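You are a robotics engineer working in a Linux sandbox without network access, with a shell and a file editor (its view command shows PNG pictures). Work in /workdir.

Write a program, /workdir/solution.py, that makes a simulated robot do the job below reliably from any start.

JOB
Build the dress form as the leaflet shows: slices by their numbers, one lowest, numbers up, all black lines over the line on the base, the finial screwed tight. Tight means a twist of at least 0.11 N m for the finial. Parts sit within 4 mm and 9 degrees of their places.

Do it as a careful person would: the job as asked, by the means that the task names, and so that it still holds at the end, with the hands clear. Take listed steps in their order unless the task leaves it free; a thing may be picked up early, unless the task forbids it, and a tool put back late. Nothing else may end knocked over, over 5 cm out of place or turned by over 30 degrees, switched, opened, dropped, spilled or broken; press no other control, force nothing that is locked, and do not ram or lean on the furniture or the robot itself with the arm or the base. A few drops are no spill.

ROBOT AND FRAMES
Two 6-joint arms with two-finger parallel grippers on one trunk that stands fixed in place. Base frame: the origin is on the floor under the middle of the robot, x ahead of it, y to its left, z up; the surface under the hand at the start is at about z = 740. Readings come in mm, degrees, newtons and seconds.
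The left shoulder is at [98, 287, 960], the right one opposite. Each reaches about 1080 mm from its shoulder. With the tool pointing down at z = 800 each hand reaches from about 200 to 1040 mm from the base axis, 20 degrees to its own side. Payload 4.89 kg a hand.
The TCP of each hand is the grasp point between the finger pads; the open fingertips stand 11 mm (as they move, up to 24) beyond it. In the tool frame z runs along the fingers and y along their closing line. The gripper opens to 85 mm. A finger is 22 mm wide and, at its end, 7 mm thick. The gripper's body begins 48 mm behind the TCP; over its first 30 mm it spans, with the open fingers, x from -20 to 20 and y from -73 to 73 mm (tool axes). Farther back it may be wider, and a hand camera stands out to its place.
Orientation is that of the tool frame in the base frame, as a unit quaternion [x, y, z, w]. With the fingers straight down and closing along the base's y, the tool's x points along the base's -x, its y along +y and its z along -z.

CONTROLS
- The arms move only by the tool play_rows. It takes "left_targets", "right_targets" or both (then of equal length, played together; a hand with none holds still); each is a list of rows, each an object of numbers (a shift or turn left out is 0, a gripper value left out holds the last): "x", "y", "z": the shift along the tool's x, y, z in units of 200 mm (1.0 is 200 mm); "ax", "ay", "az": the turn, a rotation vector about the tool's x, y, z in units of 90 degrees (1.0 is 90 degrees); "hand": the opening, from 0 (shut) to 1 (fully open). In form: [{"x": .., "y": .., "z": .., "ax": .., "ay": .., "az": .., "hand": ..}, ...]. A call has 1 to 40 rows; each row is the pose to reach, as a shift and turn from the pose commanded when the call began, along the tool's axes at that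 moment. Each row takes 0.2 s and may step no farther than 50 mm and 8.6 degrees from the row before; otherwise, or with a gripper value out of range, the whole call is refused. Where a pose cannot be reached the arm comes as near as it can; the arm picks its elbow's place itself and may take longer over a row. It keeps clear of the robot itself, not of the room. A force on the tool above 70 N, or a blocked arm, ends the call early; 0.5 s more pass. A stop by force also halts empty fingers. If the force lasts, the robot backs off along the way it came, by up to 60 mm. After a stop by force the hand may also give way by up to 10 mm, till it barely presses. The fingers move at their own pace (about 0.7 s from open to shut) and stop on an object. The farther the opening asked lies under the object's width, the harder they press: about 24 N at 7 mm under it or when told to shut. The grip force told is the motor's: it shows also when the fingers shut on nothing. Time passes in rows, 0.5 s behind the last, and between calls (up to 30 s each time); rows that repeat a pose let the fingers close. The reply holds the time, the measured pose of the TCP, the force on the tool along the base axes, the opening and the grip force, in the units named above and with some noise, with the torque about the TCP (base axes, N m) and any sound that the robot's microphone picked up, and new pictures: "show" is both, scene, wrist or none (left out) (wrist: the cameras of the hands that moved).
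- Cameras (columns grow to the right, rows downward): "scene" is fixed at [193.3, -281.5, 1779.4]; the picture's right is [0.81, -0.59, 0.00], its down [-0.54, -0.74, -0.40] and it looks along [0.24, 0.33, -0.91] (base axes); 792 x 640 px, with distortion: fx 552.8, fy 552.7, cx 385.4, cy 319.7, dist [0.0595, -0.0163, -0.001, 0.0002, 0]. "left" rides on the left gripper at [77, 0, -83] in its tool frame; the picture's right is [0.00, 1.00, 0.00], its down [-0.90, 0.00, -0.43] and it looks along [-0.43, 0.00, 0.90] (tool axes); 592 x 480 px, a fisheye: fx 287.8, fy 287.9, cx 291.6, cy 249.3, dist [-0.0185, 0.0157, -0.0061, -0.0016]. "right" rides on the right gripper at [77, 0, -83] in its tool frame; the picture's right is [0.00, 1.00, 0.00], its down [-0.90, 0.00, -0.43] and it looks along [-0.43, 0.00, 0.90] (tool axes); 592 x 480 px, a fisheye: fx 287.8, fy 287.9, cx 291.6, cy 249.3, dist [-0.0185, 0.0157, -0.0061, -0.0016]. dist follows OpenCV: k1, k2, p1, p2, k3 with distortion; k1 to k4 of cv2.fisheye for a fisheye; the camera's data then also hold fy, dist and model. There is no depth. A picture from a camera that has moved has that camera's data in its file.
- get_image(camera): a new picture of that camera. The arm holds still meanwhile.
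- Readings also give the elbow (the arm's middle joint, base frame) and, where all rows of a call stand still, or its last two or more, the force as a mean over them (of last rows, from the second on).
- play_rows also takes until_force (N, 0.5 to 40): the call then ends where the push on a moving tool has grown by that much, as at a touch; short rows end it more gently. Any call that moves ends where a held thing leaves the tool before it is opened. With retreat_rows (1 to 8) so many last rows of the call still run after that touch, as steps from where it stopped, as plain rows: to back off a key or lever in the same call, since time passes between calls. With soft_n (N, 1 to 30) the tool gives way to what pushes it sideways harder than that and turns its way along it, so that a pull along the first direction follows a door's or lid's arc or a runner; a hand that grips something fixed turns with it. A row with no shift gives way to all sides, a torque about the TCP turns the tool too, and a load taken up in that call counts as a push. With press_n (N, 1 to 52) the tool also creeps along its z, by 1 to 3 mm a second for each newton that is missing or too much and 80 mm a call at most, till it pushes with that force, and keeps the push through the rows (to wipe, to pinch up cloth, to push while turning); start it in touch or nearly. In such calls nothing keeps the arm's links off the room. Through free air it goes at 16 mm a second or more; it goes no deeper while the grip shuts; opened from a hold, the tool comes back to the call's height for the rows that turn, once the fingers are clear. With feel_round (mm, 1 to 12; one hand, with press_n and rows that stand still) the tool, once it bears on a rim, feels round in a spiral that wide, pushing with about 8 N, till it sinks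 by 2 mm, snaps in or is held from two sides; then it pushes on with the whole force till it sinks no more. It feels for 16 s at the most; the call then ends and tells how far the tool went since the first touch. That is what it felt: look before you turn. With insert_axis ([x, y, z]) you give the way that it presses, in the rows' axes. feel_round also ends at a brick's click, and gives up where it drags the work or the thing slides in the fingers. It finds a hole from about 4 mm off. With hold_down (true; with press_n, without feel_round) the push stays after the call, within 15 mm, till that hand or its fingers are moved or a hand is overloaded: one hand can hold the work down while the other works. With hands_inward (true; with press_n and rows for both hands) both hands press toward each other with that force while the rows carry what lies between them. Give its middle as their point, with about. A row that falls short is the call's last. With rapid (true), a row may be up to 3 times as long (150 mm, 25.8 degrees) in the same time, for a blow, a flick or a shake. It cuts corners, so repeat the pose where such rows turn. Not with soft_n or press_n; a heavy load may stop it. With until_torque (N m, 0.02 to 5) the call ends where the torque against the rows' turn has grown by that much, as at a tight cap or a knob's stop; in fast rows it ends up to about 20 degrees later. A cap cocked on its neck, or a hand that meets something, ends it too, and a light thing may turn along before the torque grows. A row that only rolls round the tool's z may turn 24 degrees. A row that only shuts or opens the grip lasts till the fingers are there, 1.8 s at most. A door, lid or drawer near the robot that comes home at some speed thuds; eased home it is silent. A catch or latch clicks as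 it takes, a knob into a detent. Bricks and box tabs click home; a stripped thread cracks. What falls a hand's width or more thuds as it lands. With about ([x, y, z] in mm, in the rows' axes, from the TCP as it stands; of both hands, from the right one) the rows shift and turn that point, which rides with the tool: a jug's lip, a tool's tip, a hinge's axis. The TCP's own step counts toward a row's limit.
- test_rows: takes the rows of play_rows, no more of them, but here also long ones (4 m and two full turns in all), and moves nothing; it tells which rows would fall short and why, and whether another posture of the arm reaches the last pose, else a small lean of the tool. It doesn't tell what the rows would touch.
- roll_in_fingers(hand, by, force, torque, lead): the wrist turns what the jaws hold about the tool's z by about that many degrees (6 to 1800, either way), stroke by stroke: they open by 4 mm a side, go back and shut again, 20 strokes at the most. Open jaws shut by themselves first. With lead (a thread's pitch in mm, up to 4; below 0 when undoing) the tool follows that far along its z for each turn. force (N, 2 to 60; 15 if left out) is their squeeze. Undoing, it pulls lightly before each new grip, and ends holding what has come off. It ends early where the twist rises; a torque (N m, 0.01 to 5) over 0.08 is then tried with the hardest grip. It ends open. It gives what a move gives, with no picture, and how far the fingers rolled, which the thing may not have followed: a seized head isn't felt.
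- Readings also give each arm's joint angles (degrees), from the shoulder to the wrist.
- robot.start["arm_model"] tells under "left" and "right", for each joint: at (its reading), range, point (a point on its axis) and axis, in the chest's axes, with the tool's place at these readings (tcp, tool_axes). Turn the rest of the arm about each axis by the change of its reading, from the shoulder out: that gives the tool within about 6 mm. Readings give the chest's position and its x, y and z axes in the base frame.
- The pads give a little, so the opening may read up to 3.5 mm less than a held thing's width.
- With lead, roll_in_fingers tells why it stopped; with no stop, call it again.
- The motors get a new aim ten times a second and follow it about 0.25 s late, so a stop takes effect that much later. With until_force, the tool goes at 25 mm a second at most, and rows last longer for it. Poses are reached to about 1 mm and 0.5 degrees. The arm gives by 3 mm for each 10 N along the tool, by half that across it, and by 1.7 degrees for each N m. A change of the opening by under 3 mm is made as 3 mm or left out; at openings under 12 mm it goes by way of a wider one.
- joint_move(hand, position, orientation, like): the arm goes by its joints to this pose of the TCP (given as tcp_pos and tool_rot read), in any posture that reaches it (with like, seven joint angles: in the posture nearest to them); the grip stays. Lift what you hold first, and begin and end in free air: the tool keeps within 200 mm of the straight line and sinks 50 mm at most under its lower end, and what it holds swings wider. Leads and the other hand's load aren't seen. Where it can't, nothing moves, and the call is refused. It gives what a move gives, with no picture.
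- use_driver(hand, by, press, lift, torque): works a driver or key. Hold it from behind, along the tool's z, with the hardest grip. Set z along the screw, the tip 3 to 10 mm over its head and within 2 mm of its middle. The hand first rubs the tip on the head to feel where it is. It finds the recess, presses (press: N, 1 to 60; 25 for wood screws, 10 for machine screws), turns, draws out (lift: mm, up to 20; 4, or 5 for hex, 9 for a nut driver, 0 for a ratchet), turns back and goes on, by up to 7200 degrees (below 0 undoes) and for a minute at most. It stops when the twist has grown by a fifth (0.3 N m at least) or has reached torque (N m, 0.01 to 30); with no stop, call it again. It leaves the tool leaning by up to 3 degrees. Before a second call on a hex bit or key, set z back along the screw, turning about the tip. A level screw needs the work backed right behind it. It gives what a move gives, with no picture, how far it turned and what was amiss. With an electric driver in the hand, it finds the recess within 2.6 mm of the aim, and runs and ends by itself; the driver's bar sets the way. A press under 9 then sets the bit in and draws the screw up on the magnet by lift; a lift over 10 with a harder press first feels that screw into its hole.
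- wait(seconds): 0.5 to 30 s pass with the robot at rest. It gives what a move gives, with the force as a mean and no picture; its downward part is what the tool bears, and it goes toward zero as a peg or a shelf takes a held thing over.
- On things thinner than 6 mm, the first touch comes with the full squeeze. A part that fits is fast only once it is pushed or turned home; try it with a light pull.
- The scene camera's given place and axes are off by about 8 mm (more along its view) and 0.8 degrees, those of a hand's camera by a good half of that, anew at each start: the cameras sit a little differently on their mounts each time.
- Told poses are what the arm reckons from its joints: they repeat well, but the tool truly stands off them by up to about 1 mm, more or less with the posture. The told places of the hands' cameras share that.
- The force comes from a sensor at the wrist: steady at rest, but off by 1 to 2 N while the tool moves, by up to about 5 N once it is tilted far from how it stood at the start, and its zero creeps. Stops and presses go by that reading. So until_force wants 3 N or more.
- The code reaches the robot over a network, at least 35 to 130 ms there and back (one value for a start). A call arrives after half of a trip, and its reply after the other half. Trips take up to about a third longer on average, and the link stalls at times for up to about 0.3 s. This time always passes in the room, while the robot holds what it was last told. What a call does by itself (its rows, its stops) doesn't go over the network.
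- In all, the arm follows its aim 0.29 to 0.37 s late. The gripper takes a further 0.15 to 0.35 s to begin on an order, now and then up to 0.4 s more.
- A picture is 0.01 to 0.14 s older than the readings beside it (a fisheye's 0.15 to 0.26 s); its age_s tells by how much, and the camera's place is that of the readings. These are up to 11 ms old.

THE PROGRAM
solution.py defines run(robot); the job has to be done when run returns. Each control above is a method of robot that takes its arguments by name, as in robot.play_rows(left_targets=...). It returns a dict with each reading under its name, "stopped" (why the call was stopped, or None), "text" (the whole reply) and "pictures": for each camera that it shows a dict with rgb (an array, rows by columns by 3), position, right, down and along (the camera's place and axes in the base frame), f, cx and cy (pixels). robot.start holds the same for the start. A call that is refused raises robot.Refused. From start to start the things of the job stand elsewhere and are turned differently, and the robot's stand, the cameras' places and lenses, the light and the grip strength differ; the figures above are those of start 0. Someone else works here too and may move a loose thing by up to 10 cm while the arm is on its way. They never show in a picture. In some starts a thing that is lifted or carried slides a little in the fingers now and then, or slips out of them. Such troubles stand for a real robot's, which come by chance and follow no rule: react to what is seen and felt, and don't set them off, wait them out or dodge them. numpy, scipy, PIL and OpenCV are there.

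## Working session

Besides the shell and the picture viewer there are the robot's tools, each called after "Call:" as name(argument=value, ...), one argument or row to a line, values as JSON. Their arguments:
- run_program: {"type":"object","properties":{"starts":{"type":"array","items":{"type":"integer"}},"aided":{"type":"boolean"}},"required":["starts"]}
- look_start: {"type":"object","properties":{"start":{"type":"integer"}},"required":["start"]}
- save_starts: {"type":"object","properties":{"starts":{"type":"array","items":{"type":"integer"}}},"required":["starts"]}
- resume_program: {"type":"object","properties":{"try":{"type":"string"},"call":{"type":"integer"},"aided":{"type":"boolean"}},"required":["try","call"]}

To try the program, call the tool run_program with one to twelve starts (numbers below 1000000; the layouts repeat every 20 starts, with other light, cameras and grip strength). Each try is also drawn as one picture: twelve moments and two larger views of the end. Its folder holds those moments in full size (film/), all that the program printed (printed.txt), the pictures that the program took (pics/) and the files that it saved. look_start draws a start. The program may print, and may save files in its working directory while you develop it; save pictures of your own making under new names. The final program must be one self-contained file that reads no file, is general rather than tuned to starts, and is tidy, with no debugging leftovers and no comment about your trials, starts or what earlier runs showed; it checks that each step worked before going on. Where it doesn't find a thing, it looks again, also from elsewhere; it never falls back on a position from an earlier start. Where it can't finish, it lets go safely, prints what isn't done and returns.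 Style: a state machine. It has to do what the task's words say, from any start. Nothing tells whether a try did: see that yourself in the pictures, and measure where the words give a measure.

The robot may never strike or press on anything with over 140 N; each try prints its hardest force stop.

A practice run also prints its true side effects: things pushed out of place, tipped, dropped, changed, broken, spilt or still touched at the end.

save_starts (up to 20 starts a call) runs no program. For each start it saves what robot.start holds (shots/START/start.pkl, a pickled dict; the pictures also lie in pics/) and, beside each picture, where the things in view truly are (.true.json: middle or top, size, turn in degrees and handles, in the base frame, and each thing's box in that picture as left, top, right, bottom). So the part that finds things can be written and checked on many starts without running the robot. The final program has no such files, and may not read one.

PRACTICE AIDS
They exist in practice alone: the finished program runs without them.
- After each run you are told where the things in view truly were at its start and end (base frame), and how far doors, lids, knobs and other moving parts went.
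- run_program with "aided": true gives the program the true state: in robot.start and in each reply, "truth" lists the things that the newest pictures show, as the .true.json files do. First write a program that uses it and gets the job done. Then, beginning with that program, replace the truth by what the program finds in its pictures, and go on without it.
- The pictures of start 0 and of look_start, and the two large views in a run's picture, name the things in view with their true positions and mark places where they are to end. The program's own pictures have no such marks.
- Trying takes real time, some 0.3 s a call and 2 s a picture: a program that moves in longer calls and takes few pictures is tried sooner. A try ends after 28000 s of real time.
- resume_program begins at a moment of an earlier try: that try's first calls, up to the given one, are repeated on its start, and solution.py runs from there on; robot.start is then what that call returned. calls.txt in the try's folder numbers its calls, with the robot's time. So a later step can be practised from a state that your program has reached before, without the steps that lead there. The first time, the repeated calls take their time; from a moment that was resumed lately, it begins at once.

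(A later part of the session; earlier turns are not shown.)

View /workdir/tmp/plate_look.png

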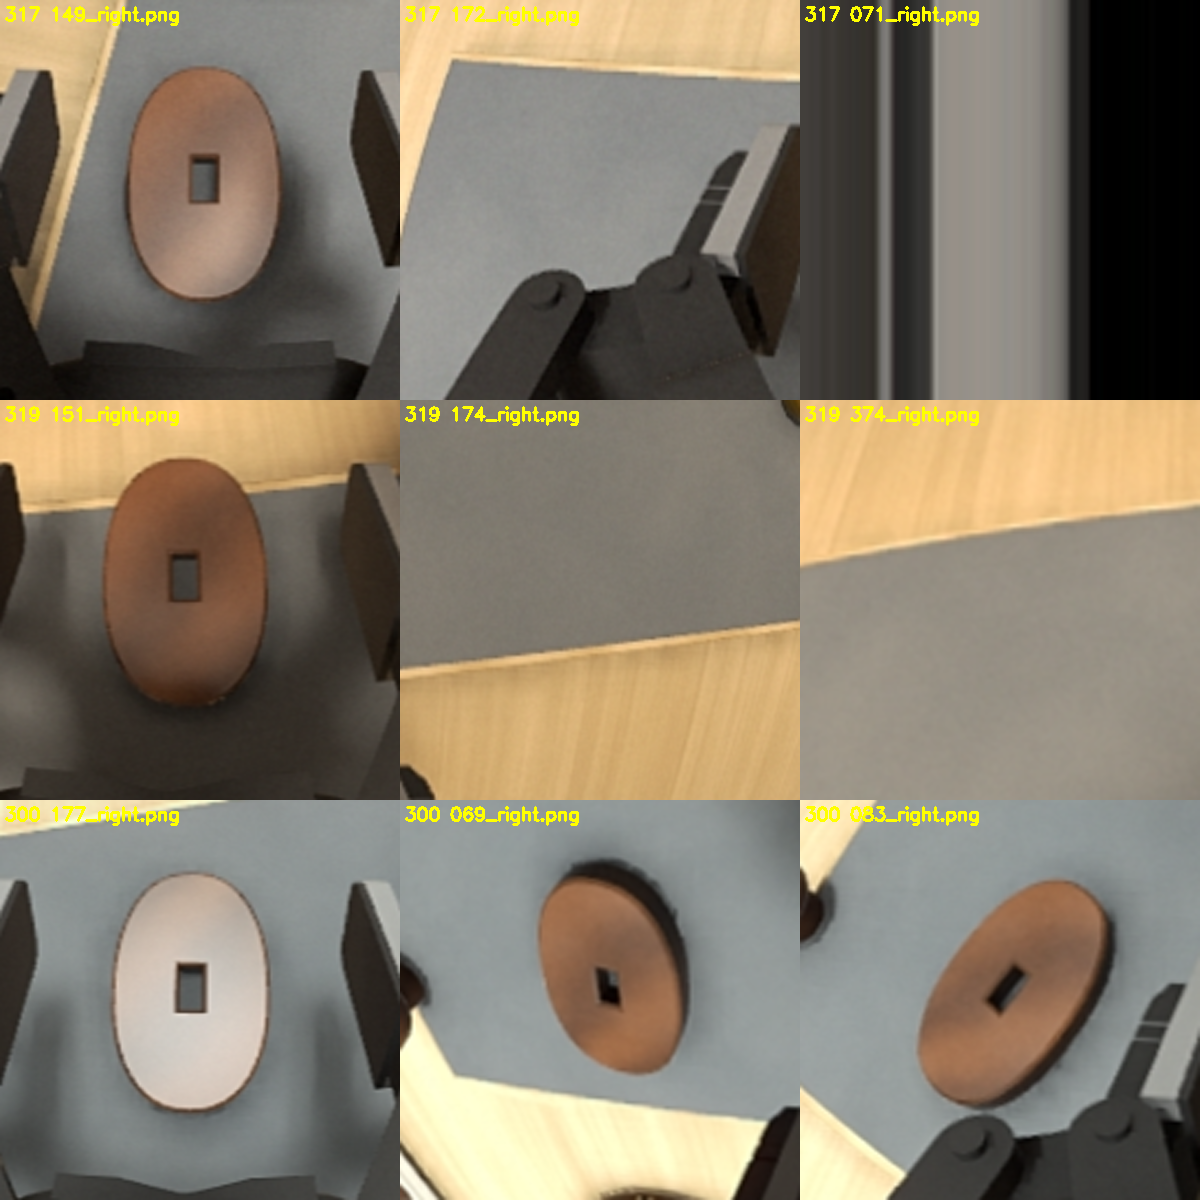

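```bash
cd /workdir && grep -n "^# ---\|^class " solution.py; grep -n -i -E "open\(|pickle|truth|debug|imwrite|TODO|start [0-9]|trial|earlier run|#DEV|time\.sleep" solution.py; awk '/^class Job/{p=1} p' solution.py | head -330
```

```text
19:# ----------------------------------------------------------------------------- geometry
97:# ----------------------------------------------------------------------------- cameras
99:class View:
250:# ----------------------------------------------------------------------------- shapes and their fit to pictures
271:class Shape:
328:class Assembly:
407:# ----------------------------------------------------------------------------- the kit (mm)
465:# ----------------------------------------------------------------------------- the table from above
474:class Plan:
568:# ----------------------------------------------------------------------------- finding the base and its surroundings
676:# ----------------------------------------------------------------------------- finding parts
874:# ----------------------------------------------------------------------------- the room
876:class Room:
964:class Heap:
999:# ----------------------------------------------------------------------------- arm kinematics
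1001:class Kinematics:
1068:# ----------------------------------------------------------------------------- the gripper (tool frame, mm)
1101:# ----------------------------------------------------------------------------- moving a hand
1103:class Trouble(Exception):
1107:class Hand:
1257:# ----------------------------------------------------------------------------- planning
1317:class Planner:
1593:# ----------------------------------------------------------------------------- the job
1606:class Job:
class Job:
    """The state machine: each state is a method that returns the next one."""

    def __init__(self, robot):
        self.robot = robot
        self.hands = [Hand(robot, side) for side in ("left", "right")]
        self.room = Room(robot.start["pictures"]["scene"]["position"])
        self.planner = Planner(self.room, self.hands)
        self.hand = self.hands[0]  # the hand that is at work on the part
        self.holder = None  # the hand that holds the base down
        self.grasp = self.seat = None  # how the part is taken, and how it is to be turned on the rod
        self.origin = None  # the tool's pose over the place from which the part was taken
        self.goal = None  # where the latest route led
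        self.tight = False
        self.views, self.last_seen, self.visits = [], {}, Counter()

    @property
    def name(self):
        """The part whose turn it is."""
        return next(iter(self.room.unbuilt()), None)

    def run(self):
        state = self.start
        while state:
            self.visits[self.name, state] += 1
            if self.turn_of(state) > PATIENCE or self.turn_of(self.inspect) > SEARCHES or self.planner.checks > CHECKS:
                state = self.give_up
            try:
                if self.holder and state not in (self.align, self.engage, self.tighten, self.release):
                    self.free_base()
                state = state()
            except (Trouble, self.robot.Refused, ValueError):
                state = self.recover

    def turn_of(self, state):
        return self.visits[self.name, state]

    # ---- getting about

    def ways(self, hand, goal, opening):
        """Clear routes for a hand: straight ones, then one by way of its home."""
        outfit = (hand.width, [hand.part], hand.hold) if hand.part else (opening,)
        yield from islice(self.planner.routes(hand, hand.aim, goal, *outfit), 5)
        out, on = (next(self.planner.routes(hand, A, B, *outfit), None)
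                   for A, B in ((hand.aim, hand.home), (hand.home, goal)))
        if out and on:
            yield out + on

    def go(self, hand, goal, opening=FULL_OPENING):
        """Take a hand to a pose, with the other one at its post; tells whether there was a clear route."""
        for way in self.ways(hand, goal, max(opening, hand.opening)):
            self.park(self.planner.other(hand))
            if hand.can_follow(way):
                self.goal, hand.opening = goal, hand.opening if hand.part else opening
                hand.move(*way)
                return True
        return False

    def park(self, hand):
        if hand is not self.holder and gap(hand.aim, hand.home)[0] > 5:
            way = next(filter(hand.can_follow, self.ways(hand, hand.home, hand.opening)), None)
            if way is None:
                raise Trouble("no clear way home")
            hand.move(*way)

    def free_base(self):
        """Take the hand that holds the base down away, round the other one."""
        holder, self.holder = self.holder, None
        holder.wait_at(holder.home)
        self.hand.wait_at(self.hand.aim)
        try:
            holder.move(shifted(holder.aim, HOVER * UP))
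            self.park(holder)
        finally:
            self.hand.wait_at(self.hand.home)

    def look_from(self, hand, T):
        """A list with one picture from this pose, or an empty one if the hand can't get there."""
        return [hand.look()] if self.planner.clearance(hand, T, FULL_OPENING) > 15 and self.go(hand, T) else []

    def look_around(self, spot, distance, count, directions=STEEP_VIEWS):
        """Pictures of a spot from several sides, taken with an empty hand."""
        views = []
        for hand in sorted(self.hands, key=lambda hand: np.linalg.norm(hand.aim[:3, 3] - spot)):
            for toward, lean in directions:
                if len(views) < count and not hand.part:
                    views += self.look_from(hand, viewpoint(spot, toward, lean, distance))
        return views

    def sweep(self, hand, shift):
        """Pictures of a hand's half of the table, each from as near its viewpoint as the room allows."""
        views, side = [], -hand.arm.mirror[1]
        for (x, y), toward, lean, distance in SURVEY:
            spot, toward = self.room.base[:3, 3] + (x + shift, side * (y + shift), 0), side * (toward + shift)
            ways = ((toward, lean, distance), (toward, 0, distance), (180, 0, distance), (180, 0, distance + 80))
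            views += next(filter(None, (self.look_from(hand, viewpoint(spot, *way)) for way in ways)), [])
        return views

    def place_base(self, views):
        """Note where the base stands and how it is turned; tells whether the pictures show both."""
        room = self.room
        base = find_base(views, room.table) if views else None
        if base is None:
            return False
        room.base, views = pose(base[:3, 3], room.base[:3, :3]), best_views(views, base[:3, 3], 8)
        room.hide_form(views)
        line, contrast = find_line(base, views)
        if contrast > 0.08:
            room.base = pose(base[:3, 3], turn(UP, line + 90))
        return contrast > 0.08

    def forget(self, name):
        if name in self.room.loose:
            self.last_seen[name] = self.room.loose.pop(name)[:3, 3]

    # ---- states: getting to know the table

    def start(self):
        for hand in self.hands:
            hand.move(shifted(hand.aim, max(0, 1120 - hand.aim[2, 3]) * UP), hand.home)
        return self.find_room

    def find_room(self):
        """From high up, find the base and the wall."""
        room, ahead = self.room, 60 * ((self.turn_of(self.find_room) - 1) % 5)
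        for hand in self.hands:
            self.park(hand)
        overview, views = View(self.robot.get_image(camera="scene")["pictures"]["scene"]), []
        for hand in self.hands:
            if ahead:
                self.go(hand, shifted(hand.home, (ahead, 0, -80)))
            views.append(hand.look())
        room.base = find_base(views + [overview], room.table)
        if room.base is None:
            return self.find_room
        room.wall = find_wall(views, room.base)
        self.hands[1].set_home(np.clip(room.wall + 230, -480, -320))
        return self.survey

    def survey(self):
        """Look over the table with both hands: calibrate their cameras and find everything on it."""
        room, self.views = self.room, []
        for hand in self.hands:
            views = self.sweep(hand, 15.0 * ((self.turn_of(self.survey) - 1) % 4))
            grid = level_grid(room.base[:3, 3] + (0, -220 * hand.arm.mirror[1], MAT_HEIGHT), (270, 330), 1.0)
            hand.mount, agreeing = find_mount(views, grid, room.table + MAT_HEIGHT + SLICE_HEIGHT)
            if agreeing < 60:
                return self.find_room
            for view in views:
                view.T = view.told @ hand.mount
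            self.views += views
        if not self.place_base(self.views):
            return self.find_room
        mats = [find_mat(self.views, room.base, side) for side in (1, -1)]
        room.leaflet = find_leaflet(self.views, room.base)
        if any(T is None for T in mats + [room.leaflet]):
            return self.survey
        room.mats = mats
        room.loose = find_parts(room.unbuilt(), self.views, room, room.base[:3, 3], (280, 560))
        return self.search if room.missing() else self.plan

    def search(self):
        """Look for the parts whose places aren't known: round where they were, then all over the table."""
        room = self.room

        def look_near(spot, distance, half):
            views = self.look_around(np.append(spot[:2], room.table + MAT_HEIGHT), distance, 3)
            if views:
                room.loose.update(find_parts(room.missing(), views, room, spot, half))
                self.views = views + self.views[:30]

        for name in room.missing():
            if name in self.last_seen and name not in room.loose:
                look_near(self.last_seen.pop(name), 270, 170)
        if room.missing():
            shift = 15.0 * (self.turn_of(self.search) % 4 - 1)
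            self.views = [view for hand in self.hands for view in self.sweep(hand, shift)]
            room.loose = find_parts(room.unbuilt(), self.views, room, room.base[:3, 3], (300, 600))
        if self.name not in room.loose:
            spots = Plan(self.views, room.base[:3, 3] + 15 * UP, (300, 600)).small_things()
            for spot in [spot for spot in spots if room.holds(spot) and not covered(spot, room.things())][:6]:
                if self.name not in room.loose:
                    look_near(spot, 190, 70)
        return self.plan if self.name in room.loose else self.inspect

    # ---- states: taking a part

    def plan(self):
        """Choose a hand and a grasp for the part whose turn it is."""
        if self.name not in self.room.loose:
            return self.search
        self.grasp = self.planner.best_grasp(self.name, self.room.loose[self.name])
        if self.grasp is None:
            self.forget(self.name)
            return self.inspect
        self.hand = self.grasp.hand
        return self.approach

    def approach(self):
        """Hover over the part and see that it and its neighbours still lie as they did."""
        name, hand, room = self.name, self.hand, self.room
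        shape, before = SHAPES[name], room.loose[name]
        self.planner.failed.append(before @ inverse(self.grasp.hold))
        if not self.go(hand, shifted(self.planner.failed[-1], HOVER * UP), self.grasp.opening):
            self.park(hand)
            return self.plan
        self.planner.failed.pop()
        view = hand.look()
        T, quality = refit(name, before, [view], room, (6, 3, 2, 1, 1))
        if not is_level(T) and gap(T @ pose(shape.middle), before @ pose(shape.middle))[0] < 3:
            T = refit(name, T, [view] * 2 + best_views(self.views, T[:3, 3], 3), room, (2, 1, 1))[0]
        moved = [other for other in room.loose if other != name and has_gone(other, view, room)]
        if quality < 0.25 or (is_slice(name) and tilt(T) < 60 and not shows_number(name, T, view)):
            moved.append(name)
        else:
            room.loose[name] = T
        for other in moved:
            self.forget(other)
        if moved:
            return self.search
        suits = is_level(T) if self.grasp.rest is None else gap(T, before)[1] < 12
        return self.grip if suits and self.planner.pick_room(hand, name, T, self.grasp.hold)[0] > 1 else self.plan

    def grip(self):
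        """Come down round the part, take it and lift it."""
        name, hand, hold = self.name, self.hand, self.grasp.hold
        tool = self.room.loose[name] @ inverse(hold)
        self.origin = shifted(tool, HOVER * UP)
        self.planner.failed.append(tool)
        if max(gap(hand.aim, self.origin)) > 2.5:
            hand.move(self.origin)
        self.forget(name)
        if hand.feel(tool, 4) or not hand.shut(grip_width(name, hold), is_slice(name)):
            hand.set_opening(self.grasp.opening)
            hand.move(self.origin)
            return self.search
        self.planner.failed.pop()
        hand.part, hand.hold = name, hold
        hand.move(self.origin)
        return self.align if self.grasp.rest is None else self.set_down

    def see_hold(self, view):
        """Find the held part in a picture and note how it sits between the fingers; tells whether it is there."""
        hand, name = self.hand, self.name
        shape, T, lengthwise = SHAPES[name], hand.T @ hand.hold, is_lengthwise(name, hand.hold)
        width, pivot = grip_span(name, lengthwise)
        if is_slice(name):
            share = np.clip(hand.width / (width + 0.3), 0.8, 1)
            shape = shape.scaled(share, 1) if lengthwise else shape.scaled(1, share)
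        axes = np.column_stack([np.cross(hand.T[:3, 1], T[:3, 2]), hand.T[:3, 1], T[:3, 2]])
        seen, quality = fit(shape, T, [view], (3, 2, 1, 1), (2, 1, 0.3, 0.1, 0.15, 1.5), pivot, axes)
        loose = (6, 1, 1, 0.3, 0.3, 8) if name in ("neck", "cap") else (6, 1, 1, 3, 12, 8)
        slips = [((x, 0, 0), loose) for x in (0, -6, 6)] + [((0, 0, -5), (1, 1, 3, *loose[3:]))]
        slid, better = best(fit(shape, shifted(T, axes @ slip), [view], (6, 4, 2, 1, 1), spread, pivot, axes)
                            for slip, spread in slips)
        if better > quality + 0.09:
            seen, quality = slid, better
        if quality > 0.2:
            hand.hold = inverse(hand.T) @ seen
        return quality > 0.2

    def set_down(self):
        """Put the held part on a free spot, or else where it was, to take it anew from there."""
        name, hand, room = self.name, self.hand, self.room
        shape, rest = SHAPES[name], np.eye(3) if self.grasp.rest is None else self.grasp.rest
        goals = (self.planner.place_for(hand, name, hold, rest, hand.aim, onward)
                 for hold, onward in ((hand.hold, True), (self.grasp.hold, True), (self.grasp.hold, False)))
        if not (any(self.go(hand, goal[1]) for goal in goals if goal) or self.go(hand, self.origin)):
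            raise Trouble("no place for the part")
        self.see_hold(hand.look())
        hand.move(shifted(hand.aim, (15 - room.height_over(shape, hand.aim @ hand.hold)) * UP))
        hand.feel(shifted(hand.aim, (-8 - room.height_over(shape, hand.aim @ hand.hold)) * UP), 3, 1.5)
        T = hand.T @ hand.hold
        hand.let_go(grip_width(name, hand.hold, 16))
        room.loose[name] = levelled(shape, T, room)
        if tilt(T) > 25:
            self.forget(name)
        hand.move(shifted(hand.aim, (HOVER + shape.radius * (tilt(T) > 30)) * UP))
        return self.plan

    # ---- states: putting a part on the rod

    def on_rod(self, height):
        """The tool pose at which the held part is on the rod's line at this height."""
        return self.room.base @ pose(height * UP) @ self.seat @ inverse(self.hand.hold)

    def height(self):
        """How high the held part's lower end is over the table."""
        return (inverse(self.room.base) @ self.hand.T @ self.hand.hold)[2, 3]

    def at_height(self, height):
        return shifted(self.hand.aim, (height - self.height()) * UP)

    def see_rod(self, views):
        """Find the rod's end in two pictures and correct the base's place by it; tells whether it is there."""
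        room = self.room
        members = [(rod_end(max(225, room.next_seat() + 2)), np.eye(4))]
        members += [(SHAPES[top], T) for top, T in list(room.built.items())[-1:] if room.next_seat() > 235]
        ahead = unit((room.base[:3, 3] - (views[0].eye + views[1].eye) / 2) * (1, 1, 0))
        fits = [fit(Assembly(members), shifted(room.base, shift * ahead), views, (4, 2, 1, 1),
                    (3, 3, 0.01, 0.001, 0.001, 0.01), ROD_TOP * UP) for shift in (0, -2.5, 2.5)]
        base, quality = best(fits)
        if quality > 0.2:
            room.base = pose((*base[:2, 3], room.table), room.base[:3, :3])
        return quality > 0.2

    def wants_holder(self):
        return self.name == "finial" and not self.holder and self.turn_of(self.steady) < 6

    def align(self):
        """Beside the rod's end, see where it and the held part are."""
        name, hand = self.name, self.hand
        if self.wants_holder():
            return self.steady
        goal = self.planner.seat_for(hand, name, hand.hold, hand.aim)
        if goal is None or not self.go(hand, goal[1]):
            self.planner.failed += [goal[1]] if goal else []
            return self.set_down
        self.seat, views, tools = goal[0], [hand.look()], [hand.T]
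        hand.move(lookouts(name, self.on_rod(ROD_TOP + 10))[1])
        views.append(hand.look())
        if not self.see_hold(views[1]) or tilt(hand.T @ hand.hold) > 4:
            return self.set_down
        for view, tool in zip(views, tools + [hand.T]):
            view.hide(apply(tool @ hand.hold, SHAPES[name].wall.reshape(-1, 3)))
        if not self.see_rod(views):
            return self.find_form
        if self.planner.threading_room(hand, name, hand.hold, self.seat) < 3:
            return self.set_down
        hand.move(self.on_rod(ROD_TOP + 10), self.on_rod(ROD_TOP + 3), pace=0.5)
```

```bash
cd /workdir && awk '/^class Job/{p=1} p' solution.py | tail -n +331
```

```text
        return self.engage if name == "finial" else self.thread

    def find_form(self):
        """The form doesn't stand as it did: find its base anew with an empty hand, from above and from the side."""
        self.hand.move(shifted(self.hand.aim, 70 * UP))
        self.place_base(self.look_around(self.room.base[:3, 3], 560, 4))
        spot = self.room.base[:3, 3]
        self.place_base(self.look_around(spot, 380, 3) + self.look_around(spot, 300, 5, SLANT_VIEWS))
        return self.align if self.hand.part else self.inspect

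    def sink(self, height, force, stride):
        """Take the held part down to a height, feeling round if it is stopped twice; tells whether it got there."""
        for attempt in range(3):
            if self.height() < height + 1 or not self.hand.feel(self.at_height(height), force, stride):
                return True
            if attempt == 1:
                self.hand.press(5, feel_round=3)
        return False

    def thread(self):
        """Bring the part's hole over the stud and down past the rod's shoulder."""
        past = max(self.room.next_seat() + 4, ROD_SHOULDER - 18)
        sunk = self.sink(ROD_TOP - 5, 3, 1) and self.sink(past, 6, 2)
        return self.lower if sunk or self.height() < ROD_SHOULDER - 4 else self.draw_off

    def lower(self):
        """Guide the part down the rod until it sits, more firmly where it binds."""
        hand, seat = self.hand, self.room.next_seat()
        for force in (7, 14, 20, 20, 20, 25, 25, 25):
            if self.height() > seat + 14:
                hand.feel(self.at_height(seat + 10), force)
        hand.feel(self.at_height(seat - 2), 4, 1.5)
        if self.height() > seat + 4:
            hand.feel(self.at_height(seat - 2), 15, 1.5)
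        return self.release if self.height() < seat + 14 else self.draw_off

    def draw_off(self):
        """The part doesn't go down: lift it off the rod, unless the form comes along with it."""
        remedies = (self.align, self.set_down, self.find_form)
        if self.hand.feel(self.at_height(ROD_TOP + 10), 5, 1.5):
            self.hand.feel(shifted(self.hand.aim, -15 * UP), 10, 1.5)
            remedies = (self.lower, self.lower, self.release)
        return remedies[(self.turn_of(self.draw_off) - 1) % 3]

    def is_seated(self, views):
        """Whether the pictures show the part on top of those before it; if so, it is noted as built."""
        name, room = self.name, self.room
        place = pose(room.next_seat() * UP) @ (np.eye(4) if self.seat is None or is_slice(name) else self.seat)

        def seen(part, T):
            return best(fit(SHAPES[part], shifted(room.base @ T, shift), views, (3, 2, 1, 1), (2, 2, 0.3, 0.3, 0.3, 2))
                        for shift in [0] + [2.5 * heading(toward) for toward in range(0, 360, 90)])

        T, quality = seen(name, place)
        beneath = [seen(top, P)[1] for top, P in list(room.built.items())[-1:]
                   if SHAPES[top].radius < 1.5 * SHAPES[name].radius]
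        if quality < max(beneath + [0.26 if is_slice(name) else 0.32]):
            return False
        room.base = shifted(room.base, 0.6 * (T - room.base)[:3, 3] * (1, 1, 0))
        room.built[name], self.seat = place, None
        return True

    def release(self):
        """Let go, draw back, and see that the part sits where it belongs."""
        hand = self.hand
        hand.let_go(grip_width(self.name, self.grasp.hold, 14))
        hand.move(hand.aim @ pose(-70 * UP))
        return self.plan if self.name != "finial" and self.is_seated([hand.look()]) else self.inspect

    def inspect(self):
        """Look from several sides whether the part is on the rod."""
        if self.name == "finial":
            return self.check_finial
        views = self.look_around(apply(self.room.base, self.room.next_seat() * UP), 300, 3)
        if views and self.is_seated(views):
            return self.plan
        self.last_seen.setdefault(self.name, self.room.base[:3, 3])
        return self.search

    # ---- states: the finial

    def steady(self):
        """Hold the base down with the free hand, so that it doesn't turn with the finial."""
        holder = self.planner.other(self.hand)
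        for T in islice(filter(self.planner.is_untried, self.planner.steadying_poses(holder)), 8):
            if self.go(holder, shifted(T, HOVER * UP), 0):
                self.holder = holder
                self.planner.failed.append(T)
                holder.wait_at(T)
                holder.set_opening(0)
                touched = holder.feel(shifted(T, 8 * UP), 5) or holder.feel(shifted(T, -5 * UP), 4, 1.5)
                if not touched or gap(holder.T, T)[0] > 6:
                    return self.find_form
                holder.press(15, 5, hold_down=True)
                self.planner.failed.pop()
                break
        return self.align if self.hand.part else self.tighten

    def twist(self):
        """Turn the finial on by two turns at most, and tell the next state."""
        stopped = self.hand.twist(720, TIGHT)
        self.tight = bool(stopped) and "torque" in stopped
        there = self.hand.width > grip_span("finial", False)[0] + 5
        return self.tighten if there and not stopped else self.release

    def engage(self):
        """Set the finial on the stud and start its thread."""
        if self.hand.feel(self.at_height(ROD_TOP - 10), 3, 1):
            return self.twist()
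        self.hand.move(self.at_height(ROD_TOP + 10), pace=0.3)
        return self.align

    def tighten(self):
        """Set the open hand round the finial anew, on the rod's line, and turn on."""
        hand, room = self.hand, self.room
        if self.wants_holder():
            return self.steady
        there = np.linalg.norm((hand.aim - room.base)[:2, 3]) < 15
        hold = threading_hold("finial", azimuth(hand.aim[:, 0]) if there else 180)
        tool = pose(apply(room.base, (room.next_seat() + 4) * UP)) @ inverse(hold)
        if not (there or self.go(hand, shifted(tool, HOVER * UP), grip_width("finial", hold, 14))):
            raise Trouble("no way to the finial")
        hand.move(tool, pace=0.5)
        return self.twist()

    def check_finial(self):
        """See from the side that the finial is on the stud and has come down on the cap."""
        room, shape = self.room, SHAPES["finial"]
        seat = room.base @ pose(room.next_seat() * UP)
        views = self.look_around(apply(seat, shape.middle), 200, 2, SLANT_VIEWS)
        T, quality = best(fit(shape, shifted(seat, rise * UP), views, (4, 3, 2, 1, 1), (2, 2, 3, 0.3, 0.3, 0.01))
                          for rise in (0, 4, 8))
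        if quality < 0.25:
            self.last_seen.setdefault("finial", room.base[:3, 3])
            return self.search
        room.base = shifted(room.base, (T - seat)[:3, 3] * (1, 1, 0))
        if not self.tight or T[2, 3] > seat[2, 3] + 3.5:
            return self.tighten
        room.built["finial"] = pose(room.next_seat() * UP)
        return self.finish

    # ---- states: the end, and trouble

    def recover(self):
        """After a move that went wrong: get clear, and go on from what is now in the hand."""
        hand, room = self.hand, self.room
        if not room.mats:
            return self.start
        if "out of reach" in hand.reply["text"]:
            self.planner.failed.append(self.goal)
        hand.call([hand.aim] * 2)
        off_rod = np.linalg.norm((hand.T - room.base)[:2, 3])
        if hand.part and hand.squeeze > 0.8:
            on_rod = np.linalg.norm((hand.T @ hand.hold - room.base)[:2, 3]) < 10
            lifted = shifted(hand.aim, max(20, (ROD_TOP + 15 - self.height()) * on_rod) * UP)
            if on_rod or hand.can_follow([lifted]):
                hand.move(lifted, pace=0.3)
            return self.set_down
        if hand.part:
            print(f"Lost from the fingers: {hand.part}.")
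            self.last_seen[hand.part] = hand.T[:3, 3]
        if hand.part or hand.squeeze > 0.8:
            hand.let_go(max(hand.width + 14, grip_width(self.name, self.grasp.hold, 14)))
        for each in self.hands:
            backs = [T for T in (each.aim @ pose(-70 * UP), shifted(each.aim, 70 * UP))
                     if gap(each.aim, each.home)[0] > 5 and self.planner.clearance(each, T, each.opening) > 0
                     and each.can_follow([T])]
            if backs:
                each.move(backs[0], pace=0.5)
        if self.name is None:
            return self.finish
        return self.inspect if off_rod < 110 and self.name not in room.loose else self.plan

    def finish(self):
        for hand in self.hands:
            self.park(hand)
        print("The dress form is built.")

    def give_up(self):
        """Put down what is held, clear the hands and tell what is left to do."""
        for step in [self.set_down] * bool(self.hand.part) + [partial(self.park, hand) for hand in self.hands]:
            with suppress(Trouble, self.robot.Refused, ValueError):
                step()
        print("Not done:", ", ".join(self.room.unbuilt()) or "taking the hands back")


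def run(robot):
    Job(robot).run()
```

```bash
cd /workdir && grep -n "TIGHT" solution.py; awk '/    def twist\(self, /{p=1} p{print; n++} n>16{exit}' solution.py; grep -h -i "torque\|twist" runs/015_start2[2-8]/log.txt | grep -i -o "[^.]*\(twist\|torque of\|reached\)[^|]\{0,200\}" | tail -8 | cut -c1-400
```

```text
1600:TIGHT = 0.17  # N m, with a margin over what the job asks for
2036:        stopped = self.hand.twist(720, TIGHT)
    def twist(self, degrees, torque):
        """Screw in what is between the fingers; returns why that stopped, or None."""
        self.read(self.robot.roll_in_fingers(hand=self.side, by=degrees, force=20, torque=torque, lead=PITCH))
        self.aim, self.opening, self.part = self.T, self.width, None
        return self.reply["stopped"]

    def let_go(self, opening):
        self.part = None
        self.set_opening(opening)

    def look(self):
        """A picture from this hand, with its own fingers marked."""
        view = View(self.robot.get_image(camera=self.side)["pictures"][self.side])
        view.T = view.told @ self.mount
        for piece in gripper_pieces(round(self.width))[:5]:
            view.hide(apply(self.T, piece))
        view.hidden = cv2.dilate(view.hidden, np.ones((7, 7)))
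twist [ 577.3    -2.5  1038.8    12.41  179.46    0.54] 38.0 clock: 1226.5 
twist [ 578.5    -2.8  1035.6   -12.03 -179.25   -0.72] 38.0 clock: 1283.3 
twist [ 577.4    -2.8  1035.7    12.06  179.59    1.08] 38.0 clock: 1346.5 
0 | strokes: 7 | stopped: the twist at the wrist rose to the torque asked for
twist [ 465.6   -73.9  1039.7     5.76  179.79    0.  ] 37.8 clock: 1080.1 
twist [ 466.5   -74.1  1035.7    -4.67 -179.71   -0.54] 37.8 clock: 1137.0 
twist [ 465.7   -74.1  1036.1     0.54  179.88    0.  ] 37.8 clock: 1201.6 
0 | strokes: 7 | stopped: the twist at the wrist rose to the torque asked for
```

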